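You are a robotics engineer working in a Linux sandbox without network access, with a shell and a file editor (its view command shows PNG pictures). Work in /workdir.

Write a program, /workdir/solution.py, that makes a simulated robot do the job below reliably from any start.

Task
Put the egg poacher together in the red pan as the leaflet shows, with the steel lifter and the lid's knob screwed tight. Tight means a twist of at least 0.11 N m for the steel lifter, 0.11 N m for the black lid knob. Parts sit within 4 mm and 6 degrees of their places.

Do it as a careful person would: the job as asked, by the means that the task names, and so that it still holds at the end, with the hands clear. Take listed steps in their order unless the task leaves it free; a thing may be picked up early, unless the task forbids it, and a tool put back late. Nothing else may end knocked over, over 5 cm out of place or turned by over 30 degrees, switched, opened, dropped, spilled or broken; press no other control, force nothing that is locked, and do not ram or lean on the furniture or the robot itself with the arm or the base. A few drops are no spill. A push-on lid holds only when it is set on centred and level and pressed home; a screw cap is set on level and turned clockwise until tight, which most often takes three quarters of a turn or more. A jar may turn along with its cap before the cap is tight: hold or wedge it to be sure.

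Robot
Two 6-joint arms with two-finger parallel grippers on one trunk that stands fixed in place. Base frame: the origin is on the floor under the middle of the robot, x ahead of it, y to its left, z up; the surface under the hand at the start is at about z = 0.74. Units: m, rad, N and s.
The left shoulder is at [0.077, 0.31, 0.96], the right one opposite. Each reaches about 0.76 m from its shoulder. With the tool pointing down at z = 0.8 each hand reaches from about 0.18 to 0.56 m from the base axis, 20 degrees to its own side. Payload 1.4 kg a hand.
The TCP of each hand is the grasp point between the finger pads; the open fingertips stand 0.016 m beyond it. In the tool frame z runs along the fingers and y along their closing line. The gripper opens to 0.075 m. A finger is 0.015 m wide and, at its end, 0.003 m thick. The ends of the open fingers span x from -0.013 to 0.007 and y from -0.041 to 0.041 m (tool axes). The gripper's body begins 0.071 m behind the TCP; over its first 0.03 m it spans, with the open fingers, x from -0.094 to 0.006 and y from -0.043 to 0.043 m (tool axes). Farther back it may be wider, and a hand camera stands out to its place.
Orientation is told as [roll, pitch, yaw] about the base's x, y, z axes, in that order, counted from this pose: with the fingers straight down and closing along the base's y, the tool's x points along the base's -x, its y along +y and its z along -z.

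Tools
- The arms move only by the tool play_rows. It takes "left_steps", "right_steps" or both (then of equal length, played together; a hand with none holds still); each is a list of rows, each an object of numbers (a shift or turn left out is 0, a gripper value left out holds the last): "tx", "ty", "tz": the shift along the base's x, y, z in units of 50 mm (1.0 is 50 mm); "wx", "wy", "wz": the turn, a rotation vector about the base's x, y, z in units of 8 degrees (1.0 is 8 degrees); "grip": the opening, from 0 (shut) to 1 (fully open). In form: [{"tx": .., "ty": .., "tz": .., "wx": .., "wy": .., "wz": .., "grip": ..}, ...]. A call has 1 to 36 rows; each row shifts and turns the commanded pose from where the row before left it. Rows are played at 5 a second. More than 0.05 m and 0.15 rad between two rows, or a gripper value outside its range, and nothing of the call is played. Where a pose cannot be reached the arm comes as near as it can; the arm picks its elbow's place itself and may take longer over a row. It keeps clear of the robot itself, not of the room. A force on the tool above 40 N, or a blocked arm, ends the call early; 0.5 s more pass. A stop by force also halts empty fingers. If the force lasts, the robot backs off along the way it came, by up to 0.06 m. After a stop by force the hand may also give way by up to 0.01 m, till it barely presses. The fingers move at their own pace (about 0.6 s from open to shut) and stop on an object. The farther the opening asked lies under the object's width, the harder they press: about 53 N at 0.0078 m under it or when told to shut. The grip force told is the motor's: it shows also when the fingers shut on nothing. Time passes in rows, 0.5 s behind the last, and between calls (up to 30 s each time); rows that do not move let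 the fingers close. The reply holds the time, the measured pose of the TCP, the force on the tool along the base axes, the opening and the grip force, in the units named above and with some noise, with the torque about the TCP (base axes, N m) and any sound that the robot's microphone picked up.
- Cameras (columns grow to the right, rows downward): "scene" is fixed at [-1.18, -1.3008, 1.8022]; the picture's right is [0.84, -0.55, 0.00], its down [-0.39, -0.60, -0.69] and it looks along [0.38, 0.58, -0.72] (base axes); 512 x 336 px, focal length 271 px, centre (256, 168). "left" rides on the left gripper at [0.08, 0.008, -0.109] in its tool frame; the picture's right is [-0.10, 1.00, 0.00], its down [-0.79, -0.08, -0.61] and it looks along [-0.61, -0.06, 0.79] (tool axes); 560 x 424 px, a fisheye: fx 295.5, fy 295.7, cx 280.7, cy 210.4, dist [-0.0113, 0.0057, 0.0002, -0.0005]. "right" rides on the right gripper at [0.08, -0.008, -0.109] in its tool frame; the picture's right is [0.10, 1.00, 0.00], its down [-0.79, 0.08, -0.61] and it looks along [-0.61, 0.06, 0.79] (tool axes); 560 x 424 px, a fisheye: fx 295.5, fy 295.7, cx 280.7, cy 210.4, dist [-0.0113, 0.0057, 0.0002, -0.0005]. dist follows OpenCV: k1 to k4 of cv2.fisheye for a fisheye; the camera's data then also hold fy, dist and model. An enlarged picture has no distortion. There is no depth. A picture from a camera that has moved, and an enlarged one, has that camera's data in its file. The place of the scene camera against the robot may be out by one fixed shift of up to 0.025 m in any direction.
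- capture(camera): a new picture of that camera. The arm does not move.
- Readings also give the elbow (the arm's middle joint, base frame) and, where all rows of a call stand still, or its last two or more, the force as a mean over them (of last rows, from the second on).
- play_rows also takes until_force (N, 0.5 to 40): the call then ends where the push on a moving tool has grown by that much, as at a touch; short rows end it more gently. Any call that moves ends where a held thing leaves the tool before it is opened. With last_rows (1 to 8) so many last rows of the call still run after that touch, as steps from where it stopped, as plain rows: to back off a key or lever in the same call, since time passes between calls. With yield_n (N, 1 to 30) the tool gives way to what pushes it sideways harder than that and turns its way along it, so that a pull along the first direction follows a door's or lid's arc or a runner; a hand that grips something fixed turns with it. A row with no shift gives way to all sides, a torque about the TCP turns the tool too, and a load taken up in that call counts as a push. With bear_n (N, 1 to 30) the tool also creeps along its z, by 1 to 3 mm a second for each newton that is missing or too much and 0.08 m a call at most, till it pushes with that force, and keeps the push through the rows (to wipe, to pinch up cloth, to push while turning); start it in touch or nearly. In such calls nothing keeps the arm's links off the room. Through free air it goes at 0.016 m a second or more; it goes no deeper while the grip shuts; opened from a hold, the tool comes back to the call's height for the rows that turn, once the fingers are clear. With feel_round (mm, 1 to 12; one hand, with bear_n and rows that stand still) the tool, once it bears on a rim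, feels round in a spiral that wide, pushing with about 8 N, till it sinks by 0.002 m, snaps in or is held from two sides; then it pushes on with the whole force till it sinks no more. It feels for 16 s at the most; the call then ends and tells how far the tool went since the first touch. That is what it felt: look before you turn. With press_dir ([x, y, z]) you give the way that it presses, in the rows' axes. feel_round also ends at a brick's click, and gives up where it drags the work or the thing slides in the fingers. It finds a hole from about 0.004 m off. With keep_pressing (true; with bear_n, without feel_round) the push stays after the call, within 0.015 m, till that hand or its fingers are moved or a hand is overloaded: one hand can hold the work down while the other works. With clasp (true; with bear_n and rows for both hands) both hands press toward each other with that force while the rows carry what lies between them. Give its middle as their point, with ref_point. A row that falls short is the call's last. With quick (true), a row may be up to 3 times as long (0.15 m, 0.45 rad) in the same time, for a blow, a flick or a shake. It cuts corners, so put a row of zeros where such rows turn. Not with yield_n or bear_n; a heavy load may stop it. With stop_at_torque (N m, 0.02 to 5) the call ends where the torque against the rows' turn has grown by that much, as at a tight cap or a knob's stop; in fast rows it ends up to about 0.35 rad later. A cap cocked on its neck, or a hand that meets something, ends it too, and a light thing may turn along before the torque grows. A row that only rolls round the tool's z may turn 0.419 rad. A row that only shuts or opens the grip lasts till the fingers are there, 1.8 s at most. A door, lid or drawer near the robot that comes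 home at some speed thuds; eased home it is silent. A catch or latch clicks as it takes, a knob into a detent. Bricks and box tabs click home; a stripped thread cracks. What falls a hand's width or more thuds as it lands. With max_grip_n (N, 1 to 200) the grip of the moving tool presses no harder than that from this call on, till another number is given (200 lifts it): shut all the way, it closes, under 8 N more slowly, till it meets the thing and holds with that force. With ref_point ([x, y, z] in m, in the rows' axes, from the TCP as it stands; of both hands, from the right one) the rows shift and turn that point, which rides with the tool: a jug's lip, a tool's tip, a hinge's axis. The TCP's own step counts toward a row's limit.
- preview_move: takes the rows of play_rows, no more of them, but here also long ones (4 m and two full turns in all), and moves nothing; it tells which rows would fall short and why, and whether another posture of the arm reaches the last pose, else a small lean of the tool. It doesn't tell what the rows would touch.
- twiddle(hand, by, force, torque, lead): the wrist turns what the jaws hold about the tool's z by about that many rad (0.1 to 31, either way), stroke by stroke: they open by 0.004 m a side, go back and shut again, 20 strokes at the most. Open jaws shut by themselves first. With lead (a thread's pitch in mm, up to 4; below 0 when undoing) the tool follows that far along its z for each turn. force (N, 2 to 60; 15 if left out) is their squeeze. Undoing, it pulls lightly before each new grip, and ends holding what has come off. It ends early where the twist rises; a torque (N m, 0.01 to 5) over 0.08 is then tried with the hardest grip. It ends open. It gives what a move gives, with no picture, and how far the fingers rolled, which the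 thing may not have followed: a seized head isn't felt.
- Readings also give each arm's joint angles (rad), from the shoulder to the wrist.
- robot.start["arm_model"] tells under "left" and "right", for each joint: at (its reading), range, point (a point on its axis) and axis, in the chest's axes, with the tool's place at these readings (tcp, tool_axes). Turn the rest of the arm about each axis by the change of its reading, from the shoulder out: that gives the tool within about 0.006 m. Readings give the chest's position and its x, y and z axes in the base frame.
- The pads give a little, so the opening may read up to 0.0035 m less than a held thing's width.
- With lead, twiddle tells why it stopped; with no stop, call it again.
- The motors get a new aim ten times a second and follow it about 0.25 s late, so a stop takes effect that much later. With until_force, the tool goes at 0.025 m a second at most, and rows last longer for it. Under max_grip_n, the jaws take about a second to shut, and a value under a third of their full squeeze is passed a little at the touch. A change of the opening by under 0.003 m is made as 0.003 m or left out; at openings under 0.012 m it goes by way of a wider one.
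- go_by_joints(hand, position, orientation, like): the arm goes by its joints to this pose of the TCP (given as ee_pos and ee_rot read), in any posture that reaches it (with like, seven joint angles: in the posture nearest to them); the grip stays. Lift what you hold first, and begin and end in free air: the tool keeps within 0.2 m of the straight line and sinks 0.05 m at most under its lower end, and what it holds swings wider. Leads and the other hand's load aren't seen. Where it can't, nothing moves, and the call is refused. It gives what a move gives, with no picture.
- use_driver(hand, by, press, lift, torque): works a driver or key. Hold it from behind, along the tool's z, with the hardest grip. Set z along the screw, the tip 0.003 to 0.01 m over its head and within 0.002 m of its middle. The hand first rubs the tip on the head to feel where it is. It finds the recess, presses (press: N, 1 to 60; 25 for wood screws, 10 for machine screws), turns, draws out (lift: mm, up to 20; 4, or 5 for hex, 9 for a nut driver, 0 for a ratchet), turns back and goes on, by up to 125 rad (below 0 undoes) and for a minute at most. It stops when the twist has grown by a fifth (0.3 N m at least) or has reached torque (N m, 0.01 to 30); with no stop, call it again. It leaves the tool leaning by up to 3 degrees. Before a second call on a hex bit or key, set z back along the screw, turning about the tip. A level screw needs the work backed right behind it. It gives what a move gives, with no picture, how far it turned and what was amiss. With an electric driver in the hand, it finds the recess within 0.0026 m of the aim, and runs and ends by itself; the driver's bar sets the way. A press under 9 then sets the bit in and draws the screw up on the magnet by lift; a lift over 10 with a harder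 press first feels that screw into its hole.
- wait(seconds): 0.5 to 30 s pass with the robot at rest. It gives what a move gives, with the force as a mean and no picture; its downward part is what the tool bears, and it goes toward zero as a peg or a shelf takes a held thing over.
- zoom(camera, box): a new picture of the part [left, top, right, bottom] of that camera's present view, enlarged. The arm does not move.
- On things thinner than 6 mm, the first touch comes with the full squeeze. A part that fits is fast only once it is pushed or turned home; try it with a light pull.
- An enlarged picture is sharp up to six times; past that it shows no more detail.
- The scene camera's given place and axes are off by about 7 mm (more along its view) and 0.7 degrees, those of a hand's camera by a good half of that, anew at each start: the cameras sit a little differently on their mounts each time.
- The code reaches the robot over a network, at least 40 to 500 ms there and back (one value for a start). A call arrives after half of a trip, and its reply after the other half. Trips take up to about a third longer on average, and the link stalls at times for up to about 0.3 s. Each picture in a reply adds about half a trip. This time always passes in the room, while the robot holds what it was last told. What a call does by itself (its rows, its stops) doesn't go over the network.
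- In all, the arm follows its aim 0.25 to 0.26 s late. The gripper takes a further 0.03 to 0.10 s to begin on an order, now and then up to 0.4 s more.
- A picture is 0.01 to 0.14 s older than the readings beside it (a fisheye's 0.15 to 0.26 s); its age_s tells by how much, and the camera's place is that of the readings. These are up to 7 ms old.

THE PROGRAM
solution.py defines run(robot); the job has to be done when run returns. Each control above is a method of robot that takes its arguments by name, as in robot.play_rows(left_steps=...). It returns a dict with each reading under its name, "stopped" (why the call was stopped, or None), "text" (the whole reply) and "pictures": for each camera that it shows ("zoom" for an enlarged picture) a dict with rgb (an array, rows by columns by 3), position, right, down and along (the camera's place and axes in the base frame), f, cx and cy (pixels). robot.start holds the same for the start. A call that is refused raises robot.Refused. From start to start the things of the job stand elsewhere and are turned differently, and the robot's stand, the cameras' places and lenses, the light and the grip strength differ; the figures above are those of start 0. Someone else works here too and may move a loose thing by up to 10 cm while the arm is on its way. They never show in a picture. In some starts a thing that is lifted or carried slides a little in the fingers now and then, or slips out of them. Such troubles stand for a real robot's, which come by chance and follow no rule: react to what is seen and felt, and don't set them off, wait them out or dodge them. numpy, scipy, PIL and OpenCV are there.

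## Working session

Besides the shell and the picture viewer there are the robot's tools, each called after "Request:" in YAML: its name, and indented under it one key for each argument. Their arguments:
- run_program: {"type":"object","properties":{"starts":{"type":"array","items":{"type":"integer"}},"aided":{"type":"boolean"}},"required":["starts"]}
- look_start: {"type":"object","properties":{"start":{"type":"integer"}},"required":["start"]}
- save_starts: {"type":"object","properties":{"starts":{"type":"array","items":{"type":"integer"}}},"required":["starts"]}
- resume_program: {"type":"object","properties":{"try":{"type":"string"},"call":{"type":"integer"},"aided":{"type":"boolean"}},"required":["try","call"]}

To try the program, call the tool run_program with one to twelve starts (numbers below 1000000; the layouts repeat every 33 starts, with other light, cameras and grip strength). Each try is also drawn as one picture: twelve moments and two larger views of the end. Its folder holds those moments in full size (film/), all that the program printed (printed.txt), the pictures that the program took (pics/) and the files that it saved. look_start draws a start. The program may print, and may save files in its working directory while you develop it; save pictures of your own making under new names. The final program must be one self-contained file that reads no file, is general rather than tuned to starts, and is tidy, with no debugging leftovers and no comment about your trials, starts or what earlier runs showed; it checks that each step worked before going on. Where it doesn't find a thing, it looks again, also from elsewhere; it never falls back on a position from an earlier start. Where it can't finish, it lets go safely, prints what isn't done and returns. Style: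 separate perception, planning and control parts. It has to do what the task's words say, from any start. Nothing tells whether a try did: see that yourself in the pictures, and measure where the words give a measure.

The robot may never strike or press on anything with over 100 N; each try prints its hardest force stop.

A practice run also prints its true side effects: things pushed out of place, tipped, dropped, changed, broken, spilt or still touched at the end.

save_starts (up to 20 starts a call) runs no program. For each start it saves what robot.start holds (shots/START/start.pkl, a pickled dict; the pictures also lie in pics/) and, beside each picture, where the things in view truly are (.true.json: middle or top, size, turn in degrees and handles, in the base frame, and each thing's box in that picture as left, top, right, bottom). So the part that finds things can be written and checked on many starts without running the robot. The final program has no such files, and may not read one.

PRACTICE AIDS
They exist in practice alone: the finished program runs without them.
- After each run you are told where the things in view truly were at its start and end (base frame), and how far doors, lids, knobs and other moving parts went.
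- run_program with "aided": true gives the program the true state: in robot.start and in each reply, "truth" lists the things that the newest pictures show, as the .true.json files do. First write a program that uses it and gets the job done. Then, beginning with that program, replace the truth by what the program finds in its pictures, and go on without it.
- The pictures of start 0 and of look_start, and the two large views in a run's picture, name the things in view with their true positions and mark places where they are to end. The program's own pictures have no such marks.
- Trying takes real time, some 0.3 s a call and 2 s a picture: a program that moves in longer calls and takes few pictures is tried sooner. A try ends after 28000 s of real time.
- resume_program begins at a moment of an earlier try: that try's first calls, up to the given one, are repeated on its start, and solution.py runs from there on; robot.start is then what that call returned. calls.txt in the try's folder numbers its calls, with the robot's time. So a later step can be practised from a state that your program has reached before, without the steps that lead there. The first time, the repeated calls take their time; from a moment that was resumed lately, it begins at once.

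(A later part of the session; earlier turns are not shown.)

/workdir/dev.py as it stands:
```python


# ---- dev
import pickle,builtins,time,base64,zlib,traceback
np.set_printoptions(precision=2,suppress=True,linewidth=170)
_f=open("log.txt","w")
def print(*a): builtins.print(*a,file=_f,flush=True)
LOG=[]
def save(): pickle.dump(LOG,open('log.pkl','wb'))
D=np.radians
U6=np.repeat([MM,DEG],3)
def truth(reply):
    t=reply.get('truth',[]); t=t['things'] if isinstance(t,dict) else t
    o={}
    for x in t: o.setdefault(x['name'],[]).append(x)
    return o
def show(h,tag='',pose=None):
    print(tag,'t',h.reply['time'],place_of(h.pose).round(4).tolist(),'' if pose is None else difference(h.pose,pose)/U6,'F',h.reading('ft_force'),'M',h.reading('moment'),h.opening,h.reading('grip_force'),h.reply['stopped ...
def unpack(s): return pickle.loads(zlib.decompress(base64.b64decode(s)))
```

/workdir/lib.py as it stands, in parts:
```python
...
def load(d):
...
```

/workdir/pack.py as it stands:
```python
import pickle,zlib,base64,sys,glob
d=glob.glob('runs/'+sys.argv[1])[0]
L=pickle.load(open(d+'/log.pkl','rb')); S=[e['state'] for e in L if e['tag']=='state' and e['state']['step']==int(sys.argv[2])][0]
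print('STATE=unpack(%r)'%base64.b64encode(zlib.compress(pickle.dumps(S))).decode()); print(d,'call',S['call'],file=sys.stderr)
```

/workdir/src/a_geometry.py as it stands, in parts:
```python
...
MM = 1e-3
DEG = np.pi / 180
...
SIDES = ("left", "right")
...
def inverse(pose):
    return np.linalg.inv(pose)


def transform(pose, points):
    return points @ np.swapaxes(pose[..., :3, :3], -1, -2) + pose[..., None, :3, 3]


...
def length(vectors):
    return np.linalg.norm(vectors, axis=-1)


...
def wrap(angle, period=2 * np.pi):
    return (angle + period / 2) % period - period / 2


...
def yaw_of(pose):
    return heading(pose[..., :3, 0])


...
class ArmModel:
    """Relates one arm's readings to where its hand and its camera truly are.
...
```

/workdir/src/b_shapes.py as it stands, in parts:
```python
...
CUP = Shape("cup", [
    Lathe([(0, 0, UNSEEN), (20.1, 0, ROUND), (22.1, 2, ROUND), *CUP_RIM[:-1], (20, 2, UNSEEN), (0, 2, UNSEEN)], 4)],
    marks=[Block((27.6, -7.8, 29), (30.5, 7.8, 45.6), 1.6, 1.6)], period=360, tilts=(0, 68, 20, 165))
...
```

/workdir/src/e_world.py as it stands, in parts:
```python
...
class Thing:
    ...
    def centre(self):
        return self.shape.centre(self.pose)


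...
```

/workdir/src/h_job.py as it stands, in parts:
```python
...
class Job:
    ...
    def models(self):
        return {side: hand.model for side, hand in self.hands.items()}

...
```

```bash
cd /workdir; export OMP_NUM_THREADS=1 OPENBLAS_NUM_THREADS=1; cat > t53.py <<'E'
from lib import *
R=[]
for d in sorted(glob.glob('runs/03[2356]_*')):
    L=pickle.load(open(d+'/log.pkl','rb')); cal=[e for e in L if e['tag']=='cal']
    if not cal: continue
    cal=cal[-1]; models={s:ArmModel(s,*cal['models'][s]) for s in SIDES}; rest={s:[] for s in SIDES}; held=[]
    for n,e in enumerate(L):
        if e['tag']!='fit cup' or not e.get('truth') or 'poaching cup' not in e['truth']: continue
        pose=e['items'][0][1]; c=CUP.centre(pose); t=min(e['truth']['poaching cup'],key=lambda x:length(c-x['centre']))
        if length(c-t['centre'])>0.025 or t['tilt']>4: continue
        err=wrap(yaw_of(pose)-t['yaw']*DEG)/DEG
        if abs(err)>15: continue
        if e['spread'][0]>2*MM: rest[e['side']].append(err); continue
        if abs(e['opening']-0.015)>0.003: continue
        H=inverse(e['pose']@inverse(models[e['side']].mount))@pose
        y=transform(H,np.array([[29,0,38]])*MM)[0,1]; turn=-y/(29*MM*H[1,1])
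        held.append((e['side'],err,err+turn/DEG))
    for s in SIDES:
        h=np.array([x[1:] for x in held if x[0]==s]).reshape(-1,2)
        if len(h) and len(rest[s])>2:
            h=h-np.median(rest[s]); R+=list(h); print(d[-11:],s,len(h),'rest sd %.1f'%np.std(rest[s]),'fit',h[:,0].mean().round(1),h[:,0].std().round(1),'tab',h[:,1].mean().round(1),h[:,1].std().round(1))
R=np.array(R); 
for w in (0,0.3,0.5,0.7,1):
    x=R[:,0]*(1-w)+R[:,1]*w; print(w,len(x),'rms %.2f'%np.sqrt((x**2).mean()),'p95 %.1f max %.1f'%(np.percentile(abs(x),95),abs(x).max()))
E
python3 t53.py | tail -32
```

```text
033_start24 left 4 rest sd 0.5 fit -0.5 0.4 tab 0.1 0.6
033_start24 right 5 rest sd 0.3 fit -1.0 2.0 tab -0.7 1.0
033_start25 left 4 rest sd 0.3 fit -2.3 0.9 tab -0.1 0.4
033_start25 right 8 rest sd 0.5 fit 0.4 1.2 tab 0.1 1.0
033_start26 left 9 rest sd 0.4 fit 0.7 0.8 tab 0.2 0.4
035_start24 left 7 rest sd 0.5 fit 0.2 0.5 tab 0.1 0.6
035_start24 right 6 rest sd 0.5 fit 0.1 1.9 tab -0.1 1.2
035_start31 left 6 rest sd 0.3 fit 0.1 0.3 tab 0.0 0.3
035_start31 right 7 rest sd 0.5 fit -0.6 0.5 tab -0.1 0.8
035_start32 left 13 rest sd 0.4 fit 0.2 0.8 tab -0.0 0.4
035_start40 left 12 rest sd 0.5 fit 0.6 1.4 tab -0.1 0.3
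035_start42 left 3 rest sd 0.3 fit 1.9 0.2 tab 0.7 0.1
035_start42 right 9 rest sd 0.7 fit 0.4 1.0 tab -0.5 0.7
035_start43 left 11 rest sd 0.2 fit 0.4 1.0 tab -0.2 0.3
035_start44 left 9 rest sd 0.5 fit 0.3 0.6 tab 0.5 0.4
035_start45 left 6 rest sd 0.6 fit -1.3 0.8 tab -0.4 0.2
035_start45 right 3 rest sd 0.5 fit 0.1 0.3 tab 0.2 0.3
036_start22 left 6 rest sd 0.4 fit 0.7 1.2 tab 0.2 0.2
036_start22 right 10 rest sd 0.3 fit -1.7 2.3 tab -0.4 0.8
036_start26 left 12 rest sd 0.4 fit 0.4 1.2 tab -0.1 0.2
036_start27 left 12 rest sd 0.5 fit 0.1 0.9 tab 0.0 0.5
036_start29 left 12 rest sd 0.5 fit -0.3 0.4 tab 0.1 0.3
036_start46 left 11 rest sd 0.4 fit 0.3 0.5 tab 0.0 0.5
036_start47 left 9 rest sd 0.6 fit -0.2 1.2 tab -0.2 0.4
036_start48 left 12 rest sd 0.5 fit -0.2 0.5 tab -0.3 0.3
036_start48 right 3 rest sd 0.2 fit 0.4 0.2 tab 0.3 0.3
036_start49 left 11 rest sd 0.4 fit -0.2 0.3 tab -0.0 0.4
0 311 rms 1.17 p95 2.3 max 4.9
0.3 311 rms 0.92 p95 1.8 max 3.8
0.5 311 rms 0.77 p95 1.5 max 3.1
0.7 311 rms 0.66 p95 1.3 max 2.4
1 311 rms 0.58 p95 1.2 max 1.8
```

```bash
cd /workdir && ls && wc -l src/*.py && cat mk.sh ed.py
```

```text
R.pkl
__pycache__
ba.py
ba2.py
cal0.pkl
cal1.pkl
cal2.pkl
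corp.py
dev.py
e
ed.py
fit.py
fit2.py
kin.py
kin0.py
lg.sh
lib.py
m.py
mk.sh
mont.py
o1.txt
o2.txt
pack.py
pics
ref.pkl
runs
sh.py
shots
sm.sh
solution.py
src
src_old
src_old2
src_old3
src_old4
src_old5
src_old6
src_old7
start0
t1.py
t10.py
t11.py
t12.py
t13.py
t14.py
t15.py
t16.py
t17.py
t18.py
t19.py
t2.py
t20.py
t21.py
t22.py
t23.py
t24.py
t25.py
t26.py
t27.py
t28.py
t29.py
t3.py
t30.py
t31.py
t32.py
t33.py
t34.py
t35.py
t36.py
t37.py
t38.py
t39.py
t4.py
t40.py
t41.py
t42.py
t43.py
t44.py
t45.py
t46.py
t47.py
t48.py
t49.py
t5.py
t50.py
t51.py
t52.py
t53.py
t6.py
t7.py
t8.py
t9.py
tab.py
v
   226 src/a_geometry.py
   170 src/b_parts.py
    46 src/b_shapes.py
   309 src/c_view.py
   124 src/d_fit.py
   140 src/e_find.py
   245 src/e_world.py
   367 src/f_plan.py
   157 src/g_control.py
   531 src/h_job.py
  2315 total
#!/bin/bash
# mk.sh script.py [runglob [checkpoint]] : dev solution
{ cat /workdir/src/*.py /workdir/dev.py; [ -n "$2" ] && python3 /workdir/pack.py $2 $3; cat $1; } > /workdir/solution.py; python3 -m py_compile /workdir/solution.py
def sub(f,a,b,n=1):
    p='/workdir/'+(f if '.' in f else 'src/'+f+'.py'); s=open(p).read()
    assert s.count(a)>=1, (f,a)
    assert n==0 or s.count(a)==n, (f,a,s.count(a))
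    open(p,'w').write(s.replace(a,b))
def between(f,a,b,new):
    p='/workdir/'+(f if '.' in f else 'src/'+f+'.py'); s=open(p).read(); i=s.index(a); j=s.index(b,i) if b else len(s)
    open(p,'w').write(s[:i]+new+s[j:])
```

```bash
cd /workdir && cat src/h_job.py
```

```text
# ======================================================================================
# The job
# ======================================================================================

# Poses of the left hand, mirrored for the right: the pads' place, and yaw and pitch in degrees.
PARKED = (0.28, 0.44, 0.99, 10, 10)
VIEWPOINTS = ((0.36, 0.5, 0.97, 20, 10), (0.555, 0.42, 0.91, 15, 30), (0.525, 0.1, 0.91, -25, 25),
              (0.36, 0.1, 0.97, -100, 10), (0.36, 0.1, 0.97, -30, 10), (0.36, 0.1, 0.97, 40, 10),
              (0.35, 0.2, 0.91, 70, 25), (0.35, 0.2, 0.91, 70, -20), (0.355, 0.2, 0.89, 0, 30),
              (0.25, 0.28, 0.99, 0, -5))
DESCENT = np.array([HOVER, 14 * MM, 1 * MM])  # the heights at which the hand rests on its way to a grasp
PRESS = 10  # N, keeps the plate or the lid from turning along with its screw
TWIST = 0.18  # N m, well above the 0.11 N m that count as tight
MISHAPS_ALLOWED = 10  # in a row
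ATTEMPTS_ALLOWED = 60  # at all steps together


def mirrored(side, x, y, z, yaw, pitch):
    sign = 1 if side == "left" else -1
    return tool_pose((x, sign * y, z), sign * yaw * DEG, pitch * DEG)


@dataclass
class Load:
    hand: Hand
    grip: Grip
    thing: Thing
    held: np.ndarray  # the thing's pose in the tool frame

    @property
    def pose(self):
        return self.hand.pose @ self.held


class Job:
    def __init__(self, robot):
        self.hands = {side: Hand(robot, side) for side in SIDES}
        self.world, self.load, self.active = World(), None, None
        self.random, self.mishaps, self.slid = np.random.default_rng(0), 0, np.zeros(3)
        self.calibrated, self.squared, self.cups_checked, self.tight = False, False, False, set()

    @property
    def models(self):
        return {side: hand.model for side, hand in self.hands.items()}

    def carried(self, hand):
        return [self.load.thing] if self.load and self.load.hand is hand else []

    # ---- Moving and looking ----------------------------------------------------------

    def travel(self, hand, pose, opening=None):
        """Takes a hand to a pose over everything, and a load no higher than need be; the other hand makes room."""
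        if self.active not in (None, hand):
            self.park()
        self.active, carried = hand, self.carried(hand)
        widest = hand.opening if carried else FULL_OPENING
        points = [finger_points(hand.opening), finger_points(widest), body_points(widest)]
        points += [transform(self.load.held, thing.shape.sparse) for thing in carried]
        heights = np.maximum(self.world.heights(*carried), TABLE_Z + 0.05 * (not carried))
        path = route(hand.model, heights, hand.q, pose, np.vstack(points))
        hand.follow(path, pace=0.025 if carried else 0.04, opening=opening, rest=2)
        for thing in carried:
            thing.pose = self.load.pose

    def park(self):
        if self.active:
            self.travel(self.active, mirrored(self.active.side, *PARKED))
            self.active = None

    def survey(self):
        """Pictures of the table from all round by the hands that are free; after a mishap, from elsewhere."""
        views = []
        for side, hand in reversed(self.hands.items()):
            if not self.carried(hand):
                for viewpoint in VIEWPOINTS:
                    change = self.random.uniform((0, -0.03, 0, -20, 0), (0.02, 0.03, 0.02, 20, 5))
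                    self.travel(hand, mirrored(side, *viewpoint + change * (self.mishaps > 0)), FULL_OPENING)
                    views.append(hand.capture())
                balance(views[-len(VIEWPOINTS):])
        self.park()
        return views

    def get_bearings(self):
        """Calibrates both arms and finds everything on the table."""
        views = self.survey()
        models, misfit = calibrate(views, self.models)
        if misfit > 2 * MM:
            raise Mishap("the pictures don't agree well enough to calibrate the cameras")
        for side, hand in self.hands.items():
            hand.model = models[side]
        self.world = World()
        self.world.map_all(views)
        if self.mishaps < 2 and any(t.pose is None or t.candidates for t in (self.world.leaflet, *self.world.boards)):
            raise Mishap("the leaflet or a board isn't clearly seen")
        self.calibrated = True
        self.inspect_candidates()

    def look_round(self):
        """Finds anew where the loose things lie."""
        self.world.update(self.survey(), *[self.load.thing] if self.load else [])
        self.inspect_candidates()

    def look_at(self, thing):
        """Takes a free hand to where its camera shows a thing well, and returns that hand."""
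        lenses = {side: hand.lens for side, hand in self.hands.items() if not self.carried(hand)}
        side, tool = plan_view(self.world, thing, self.models, lenses, self.random)
        self.travel(self.hands[side], tool, FULL_OPENING)
        return self.hands[side]

    def inspect_candidates(self):
        """Takes a closer look at the things that a survey left in doubt."""
        for thing in self.world.loose():
            while thing.candidates:
                self.world.move(thing, thing.candidates.pop(0))
                if self.world.refind(thing, self.zoom_on(self.look_at(thing), thing, 25 * MM)) > SEEN_WELL + 0.03:
                    thing.candidates = []
                else:
                    self.world.lose(thing, thing.former)

    @staticmethod
    def zoom_on(hand, thing, margin):
        return hand.zoom_on(thing.centre, thing.shape.radius + margin)

    def measure(self, hand, thing, spread=AT_REST, view=None):
        """The thing's pose in an enlarged picture."""
        pose, score = self.world.measure(thing, view or self.zoom_on(hand, thing, 10 * MM), spread)
        if score < SEEN_WELL:
            raise Mishap(f"the {thing.shape.name} isn't where it was expected")
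        return pose

    def check_surroundings(self, hand, *but):
        """Makes sure that nothing near the hand has been moved."""
        for thing in self.world.doubted(hand.capture(), *but):
            self.world.move(thing, self.measure(hand, thing))

    # ---- Picking up and setting down -------------------------------------------------

    def planner(self, thing, goals):
        """A planner that, the more has gone wrong, is the more inclined to try other ways."""
        return Planner(self.world, thing, goals, self.models, self.random, np.clip(2.0 * self.mishaps - 2, 0, 8))

    def pick_up(self, planner):
        """Looks at a part from above the planned grasp, plans anew for how it is seen to lie, and takes it."""
        hand, thing = None, planner.thing
        for look in range(4):
            cost, side, grip, grasp = planner.grasp()
            if not np.isfinite(cost):
                raise Mishap(f"there is no way to take the {thing.shape.name}")
            hand, looked = self.hands[side], hand
            if hand is looked or look == 3:
                break
            self.travel(hand, raised(thing.pose @ grasp, 0.1), FULL_OPENING)
            self.check_surroundings(hand, thing)
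            if self.world.refind(thing, self.zoom_on(hand, thing, 20 * MM)) < SEEN_WELL:
                raise Mishap(f"the {thing.shape.name} isn't where it was seen")
        self.take_hold(hand, thing, grip, grasp)
        held = inverse(hand.pose) @ thing.pose
        self.load = Load(hand, grip, thing, shift(-thing.shape.centre(held) * Y) @ held)  # the fingers centre it
        hand.bear(thing.shape.weight)
        hand.glide(backed_off(thing.pose @ grasp, 20 * MM if thing.shape in SCREWS else HOVER), rest=2)
        self.measure_load()

    def take_hold(self, hand, thing, grip, grasp):
        """Shuts the fingers on a part, after a last look from just above it."""
        self.travel(hand, backed_off(thing.pose @ grasp, HOVER), grip.opening)
        self.world.move(thing, self.measure(hand, thing))
        hand.approach([backed_off(thing.pose @ grasp, distance) for distance in DESCENT])
        hand.squeeze(grip.force)
        if not grip.holds(hand.opening):
            raise Mishap(f"the fingers missed the {thing.shape.name}")

    def measure_load(self):
        """Finds how the part sits between the fingers."""
        hand, thing = self.load.hand, self.load.thing
        if not self.load.grip.holds(hand.opening):
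            raise Mishap(f"the {thing.shape.name} has slipped")
        thing.pose = self.load.pose
        thing.pose = self.measure(hand, thing, HELD)
        self.load.held = inverse(hand.pose) @ thing.pose

    def aim(self, place, tool):
        """The tool pose near a planned one that brings the part, as it is held now, to a place."""
        hand, thing = self.load.hand, self.load.thing
        self.measure_load()
        if place.base:
            self.world.move(place.base, self.measure(hand, place.base))
        return spun_like(thing.shape, place.release, tool @ self.load.held) @ inverse(self.load.held)

    def carry_over(self, planner, aside):
        """Carries the load over the best place for it; returns that and the tool pose there.

        If the load has slid in the fingers on the way, the plan is made anew.
        """
        hand, thing = self.load.hand, self.load.thing
        for _ in range(4):
            place, planned = planner.placing(hand.side, self.load.grip, self.load.held, aside)
            self.travel(hand, raised(planned, place.hover + 10 * MM))
            self.check_surroundings(hand, thing)
            tool = self.aim(place, planned)
            change = difference(tool, planned)
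            if length(change[:3]) < 15 * MM and length(change[3:]) < 7 * DEG:
                return place, tool
        raise Mishap(f"the {thing.shape.name} keeps sliding in the fingers")

    def set_down(self, planner, aside=False):
        """Sets the load down at the best place and returns that; what doesn't go in there is put aside."""
        hand, thing = self.load.hand, self.load.thing
        for offset in np.array([(0, 0), (0, 0), (1, 0), (-1, 0), (0, 1), (0, -1)]) * 1.3 * MM:
            place, tool = self.carry_over(planner, aside)
            if place.base:
                hand.approach([raised(tool, place.hover)], within=0.35 * MM)
                tool = self.aim(place, tool)
            target = shift(spin(Z, heading(tool[:3, 0]))[:3, :2] @ offset) @ tool
            if hand.approach(raised(target, np.linspace(place.hover, 2 * MM, 3)), within=0.35 * MM):
                if place.fall or abs(hand.touch_down(target)) < (2.5 if place.base else 8) * MM:
                    self.release(spun_like(thing.shape, place.pose, self.load.pose))
                    return place
            hand.bear(thing.shape.weight)
            hand.withdraw(raised(tool, place.hover + 10 * MM))
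            if not place.base:
                raise Mishap(f"something is in the way of the {thing.shape.name}")
        return self.set_down(planner, aside=True)

    def release(self, pose):
        """Opens the hand and takes it up from the part, which is left at a pose."""
        load, self.load = self.load, None
        load.thing.pose = pose
        load.hand.open_to(load.grip.opening)
        load.hand.glide(backed_off(load.hand.pose, HOVER), rest=2)

    def let_go(self):
        """Sets the load down by touch alone: on free ground if there is some in reach, or else right below."""
        hand, thing = self.load.hand, self.load.thing
        with contextlib.suppress(Mishap):
            _, tool = self.planner(thing, []).placing(hand.side, self.load.grip, self.load.held)
            self.travel(hand, raised(tool, HOVER))
        gap = Relief(self.world.heights(thing)).clearance(self.load.pose[None], thing.shape.sparse, 0)[0]
        with contextlib.suppress(Mishap):
            hand.touch_down(raised(hand.pose, -gap))
        self.release(self.load.pose)

    def misfit(self, hand, thing, place):
        """The step from a place on a base to where the part is seen."""
        view = self.zoom_on(hand, place.base, 0)
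        self.world.move(place.base, self.measure(hand, place.base, view=view))
        thing.pose = self.measure(hand, thing, view=view if thing.shape.large else None)
        return difference(thing.pose, spun_like(thing.shape, place.pose, thing.pose))

    def sits(self, hand, thing, place):
        """Whether a part is seen to sit in its place; if so, it is noted as put in."""
        miss = self.misfit(hand, thing, place)
        sunk = np.clip(miss[2], -place.thread, 0)
        if length(miss[:3] - sunk * Z) > (4.5 if thing.shape is LID else 3.2) * MM or length(miss[3:]) > 3.8 * DEG:
            return False
        self.world.mount(thing, raised(place.pose, sunk))
        return True

    def put_aside(self, thing, away_from):
        places = [p for p in stopovers(self.world, thing, self.random) if apart(p.pose, away_from.pose) > 0.15]
        planner = self.planner(thing, places[:60])
        self.pick_up(planner)
        self.set_down(planner)

    def make_room(self, planner):
        """Clears the pan, puts a neighbour aside or slides the pan away, if a part needs that; True if it did."""
        world, thing = self.world, planner.thing
        others = [other for other in world.loose(thing, world.pan) if other.pose is not None]
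        for other in filter(world.on_pan, others):
            self.put_aside(other, world.pan)
            return True
        covered = overhung(thing, world.pan.pose)
        cost = np.inf if covered else planner.grasp()[0]
        if cost < (np.inf if self.mishaps < 2 else GRAZE):
            return False
        worthwhile = cost - GRAZE / 2
        for other in [] if covered else others:
            if planner.grasp(world.heights(thing, other))[0] < worthwhile:
                self.put_aside(other, thing)
                return True
        handles = [part for part in (world.lid, world.lifter, world.plate) if part in world.assembly]
        return bool(handles) and self.slide_pan(planner, handles[0], worthwhile)

    def slide_pan(self, planner, handle, worthwhile):
        """Slides the pan a little, by a part that is in it, away from a loose part; False if that is no use."""
        world = self.world
        cost, side, grasp, step = plan_slide(planner, handle, self.slid)
        if cost >= worthwhile:
            return False
        hand, grip = self.hands[side], GRIPS[handle.shape][0]
        self.take_hold(hand, handle, grip, grasp)
        start = hand.pose
        self.slid += step
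        hand.drag(shift(step) @ start)
        world.move(handle, shift(place_of(hand.pose) - place_of(start)) @ handle.pose)
        hand.open_to(grip.opening)
        hand.glide(backed_off(hand.pose, HOVER), rest=2)
        world.move(handle, self.measure(hand, handle))
        world.assembly.pop(world.lid, None)  # it has to be seen to sit well again
        self.look_round()
        return True

    def put_in(self, planner):
        """Brings a part to one of its goals, if need be by stopovers, and checks that it sits there."""
        thing = planner.thing
        nearest = min(planner.goals, key=lambda place: apart(place.pose, thing.pose))
        if self.load and self.load.thing is not thing:
            self.let_go()
        if not self.load:
            there = apart(nearest.pose, thing.pose) < 8 * MM and self.sits(self.look_at(thing), thing, nearest)
            if there or self.make_room(planner):
                return
        for _ in range(7):
            if not self.load:
                self.pick_up(planner)
            hand, place = self.load.hand, self.set_down(planner)
            if place in planner.goals and self.sits(hand, thing, place):
                return
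        raise Mishap(f"the {thing.shape.name} doesn't come to sit in its place")

    # ---- Screwing --------------------------------------------------------------------

    def hover_over(self, screw, base):
        """Takes the hand that can best turn a screw over it; returns the hand and its stroke round the screw."""
        side, stroke = plan_strokes(self.world, screw, self.models)
        hand, above = self.hands[side], raised(stroke[len(stroke) // 2], HOVER)
        self.travel(hand, shift(place_of(screw.pose)) @ above, GRIPS[screw.shape][0].opening)
        self.world.move(base, self.measure(hand, base))
        self.follow_screw(hand, screw)
        return hand, stroke

    def follow_screw(self, hand, screw):
        """Notes how far a screw has sunk, and how it has shifted with all that it stands on."""
        pose = self.measure(hand, screw)
        self.world.mount(screw, raised(screw.pose, pose[2, 3] - screw.pose[2, 3]))
        self.world.move(screw, pose)

    @staticmethod
    def grip_head(hand, screw, path):
        """Turns the open fingers round a screw's head along a path of grasps, and shuts them on it."""
        tools = shift(place_of(screw.pose)) @ path
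        if hand.pose[2, 3] > tools[0, 2, 3] + HOVER / 2:
            hand.approach(raised(tools[0], DESCENT))
        if len(tools) > 1:
            hand.follow(np.r_[[hand.q], hand.model.joints(tools)])
            hand.settle(tools[-1], within=0.8 * MM)
        hand.squeeze(200)
        if not GRIPS[screw.shape][0].holds(hand.opening):
            raise Mishap(f"the fingers missed the {screw.shape.name}")

    def tighten(self, screw):
        """Turns a screw in, stroke by stroke, till a fresh grip can't turn it any farther."""
        seat, = seats(self.world, screw)
        hand, stroke = self.hover_over(screw, seat.base)
        reached = len(stroke) // 2
        for count in range(1, int(9 * 2 * np.pi / STROKE_STEP / len(stroke)) + 2):
            self.grip_head(hand, screw, stroke[reached::-1])
            start = hand.pose
            hand.bear(-PRESS)
            free = hand.follow(hand.model.joints(shift(place_of(screw.pose)) @ stroke), rest=2, stop_at_torque=TWIST)
            turned = np.pi / 2 - wrap(yaw_of(hand.pose) - yaw_of(start) + np.pi / 2)
            hand.bear(0.0)
            hand.open_to(GRIPS[screw.shape][0].opening)
            reached = int(np.clip(round(turned / STROKE_STEP), 0, len(stroke) - 1))
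            if not free and turned < 20 * DEG:
                break
            if count % 3 == 0:
                self.follow_screw(hand, screw)
        else:
            raise Mishap(f"the {screw.shape.name} doesn't come tight")
        hand.glide(raised(hand.pose, HOVER), rest=2)
        if self.misfit(hand, screw, seat)[2] + seat.thread > 2 * MM:
            raise Mishap(f"the {screw.shape.name} sticks before it is home")
        self.world.mount(screw, raised(seat.pose, -seat.thread))
        self.tight.add(screw)

    def square_plate(self):
        """Turns the plate back by its tight lifter, as far as it has turned in the pan.

        Returns the hand that has last looked at the pan, and the pan's pose as that saw it.
        """
        world = self.world
        for _ in range(5):
            hand = self.look_at(world.pan)
            view = self.zoom_on(hand, world.pan, 5 * MM)
            pan = self.measure(hand, world.pan, view=view)
            world.move(world.pan, pan)
            world.move(world.plate, self.measure(hand, world.plate, view=view))
            skew = wrap(yaw_of(world.plate.pose) - yaw_of(pan), PLATE.period)
            if abs(skew) < (2.5 if self.squared else 1.5) * DEG:
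                self.squared = True
                return hand, pan
            hand, stroke = self.hover_over(world.lifter, world.plate)
            half, axis = len(stroke) // 2, shift(place_of(world.lifter.pose))
            self.grip_head(hand, world.lifter, stroke[half:half + 1])
            turn = spin(Z, np.clip(-skew, -half * STROKE_STEP, half * STROKE_STEP))
            hand.approach([axis @ turn @ inverse(axis) @ hand.pose], within=1 * MM)
            hand.open_to(GRIPS[LIFTER][0].opening)
            hand.glide(raised(hand.pose, HOVER))
            world.move(world.plate, world.plate.pose @ turn)
        raise Mishap("the cup plate doesn't turn into its place")

    # ---- The steps -------------------------------------------------------------------

    def require(self, *things):
        for thing in things:
            if thing.pose is None:
                raise Mishap(f"the {thing.shape.name} isn't to be seen")

    def fit_part(self, thing):
        self.require(thing)
        self.put_in(self.planner(thing, seats(self.world, thing)))

    def fit_cup(self):
        """Puts in a cup that lies in the way on the pan, or else the one that is easiest to bring to a free hole."""
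        world = self.world
        cups = [cup for cup in world.cups if cup not in world.assembly]
        cups = [self.load.thing] if self.load and self.load.thing in cups else cups
        self.require(*cups)
        in_the_way = list(filter(world.on_pan, cups))
        goals = seats(world, cups[0]) if in_the_way else awkward_first(world, cups[0], self.models)
        self.put_in(min((self.planner(cup, goals) for cup in in_the_way or cups), key=lambda p: p.grasp()[0]))

    def check_cups(self):
        """Looks over the plate and all cups before the lid covers them; a cup that is off has to go in again."""
        world = self.world
        hand, pan = self.square_plate()
        seen = {}
        for cup in world.cups:
            del world.assembly[cup]
            place = min(seats(world, cup), key=lambda seat: apart(seat.pose, cup.pose))
            seen[cup] = self.measure(hand, cup)
            miss = difference(seen[cup], place.pose)
            if length(miss[:3]) > 3.5 * MM or length(miss[3:]) > 4.5 * DEG:
                cup.pose = seen[cup]
                return
            world.mount(cup, place.pose)
        world.move(world.pan, pan)
        for cup, pose in seen.items():
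            world.mount(cup, pose)
        self.cups_checked = True

    def to_do(self):
        """The steps that are still to be taken, in the leaflet's order: each one's name and method."""
        world, fitted, call = self.world, self.world.assembly, functools.partial
        steps = [(self.calibrated, "find the parts", self.get_bearings),
                 (world.plate in fitted, "put the cup plate into the pan", call(self.fit_part, world.plate)),
                 (world.lifter in fitted, "set the steel lifter on its stud", call(self.fit_part, world.lifter)),
                 (world.lifter in self.tight, "screw the steel lifter tight", call(self.tighten, world.lifter)),
                 (self.squared, "square the cup plate in the pan", self.square_plate),
                 *[(cup in fitted, "put a cup in", self.fit_cup) for cup in world.cups],
                 (self.cups_checked, "check the cups", self.check_cups),
                 (world.lid in fitted, "put the lid on", call(self.fit_part, world.lid)),
                 (world.knob in fitted, "set the knob on its stud", call(self.fit_part, world.knob)),
                 (world.knob in self.tight, "screw the knob tight", call(self.tighten, world.knob))]
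        return [(name, method) for done, name, method in steps if not done]

    def get_clear(self, keep_load):
        """Takes the hands away from whatever they were at; a part that has left the fingers counts as lost."""
        hand = self.load.hand if self.load else self.active
        if hand:
            hand.step([], rest=2)
            if self.load and not self.load.grip.holds(hand.opening):
                self.world.lose(self.load.thing, self.load.pose)
                self.load = None
            if not self.load:
                hand.bear(0.0)
                hand.open_to(hand.opening + 14 * MM * (hand.reading("grip_force") > 3))
            if hand is self.active:
                hand.glide(backed_off(hand.pose, 0.05))
        if self.load and not keep_load:
            self.let_go()
        self.park()

    def recover(self):
        """After a mishap: gets the hands clear and looks over the table anew."""
        world = self.world
        self.get_clear(keep_load=self.mishaps < 2)
        if self.calibrated:
            for screw in (world.lifter, world.knob):
                if screw in world.assembly and screw.pose is not None:
                    if screw.pose[2, 3] > seats(world, screw)[0].pose[2, 3] - 1.5 * MM:
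                        del world.assembly[screw]  # its thread hasn't taken, so it may have come off
            self.look_round()

    def search_pan(self):
        """Looks for a lifter that got lost near the pan: it may have dropped through a hole in the plate."""
        world, lifter = self.world, self.world.lifter
        if lifter.pose is None and lifter.former is not None and apart(lifter.former, world.pan.pose) < 0.16:
            self.require(world.plate)
            if world.on_pan(world.plate):
                world.assembly.pop(world.plate, None)
                self.put_aside(world.plate, world.pan)
                lifter.former = shift(world.pan.centre)
                self.look_round()
            self.require(lifter)

    def take_step(self):
        """Takes the next step; unless it has been looked for several times in vain, nothing may be missing."""
        if self.mishaps:
            self.recover()
        if self.calibrated:
            self.require(self.world.pan)
            if self.mishaps > 1:
                self.search_pan()
            if self.mishaps < 3:
                self.require(*self.world.loose())
        self.to_do()[0][1]()

    def work(self):
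        for _ in range(ATTEMPTS_ALLOWED):
            if not self.to_do() or self.mishaps > MISHAPS_ALLOWED:
                return
            try:
                self.take_step()
                self.mishaps = 0
            except (Mishap, ValueError, cv2.error) as mishap:  # the latter two come of a useless picture
                print(f"Mishap: {mishap}.")
                self.mishaps += 1


def run(robot):
    job = Job(robot)
    try:
        job.work()
    finally:
        with contextlib.suppress(Mishap):
            job.get_clear(keep_load=False)
        left = [name for name, _ in job.to_do()]
        print(f"Not done: {'; '.join(left)}." if left else "The egg poacher is put together.")
```

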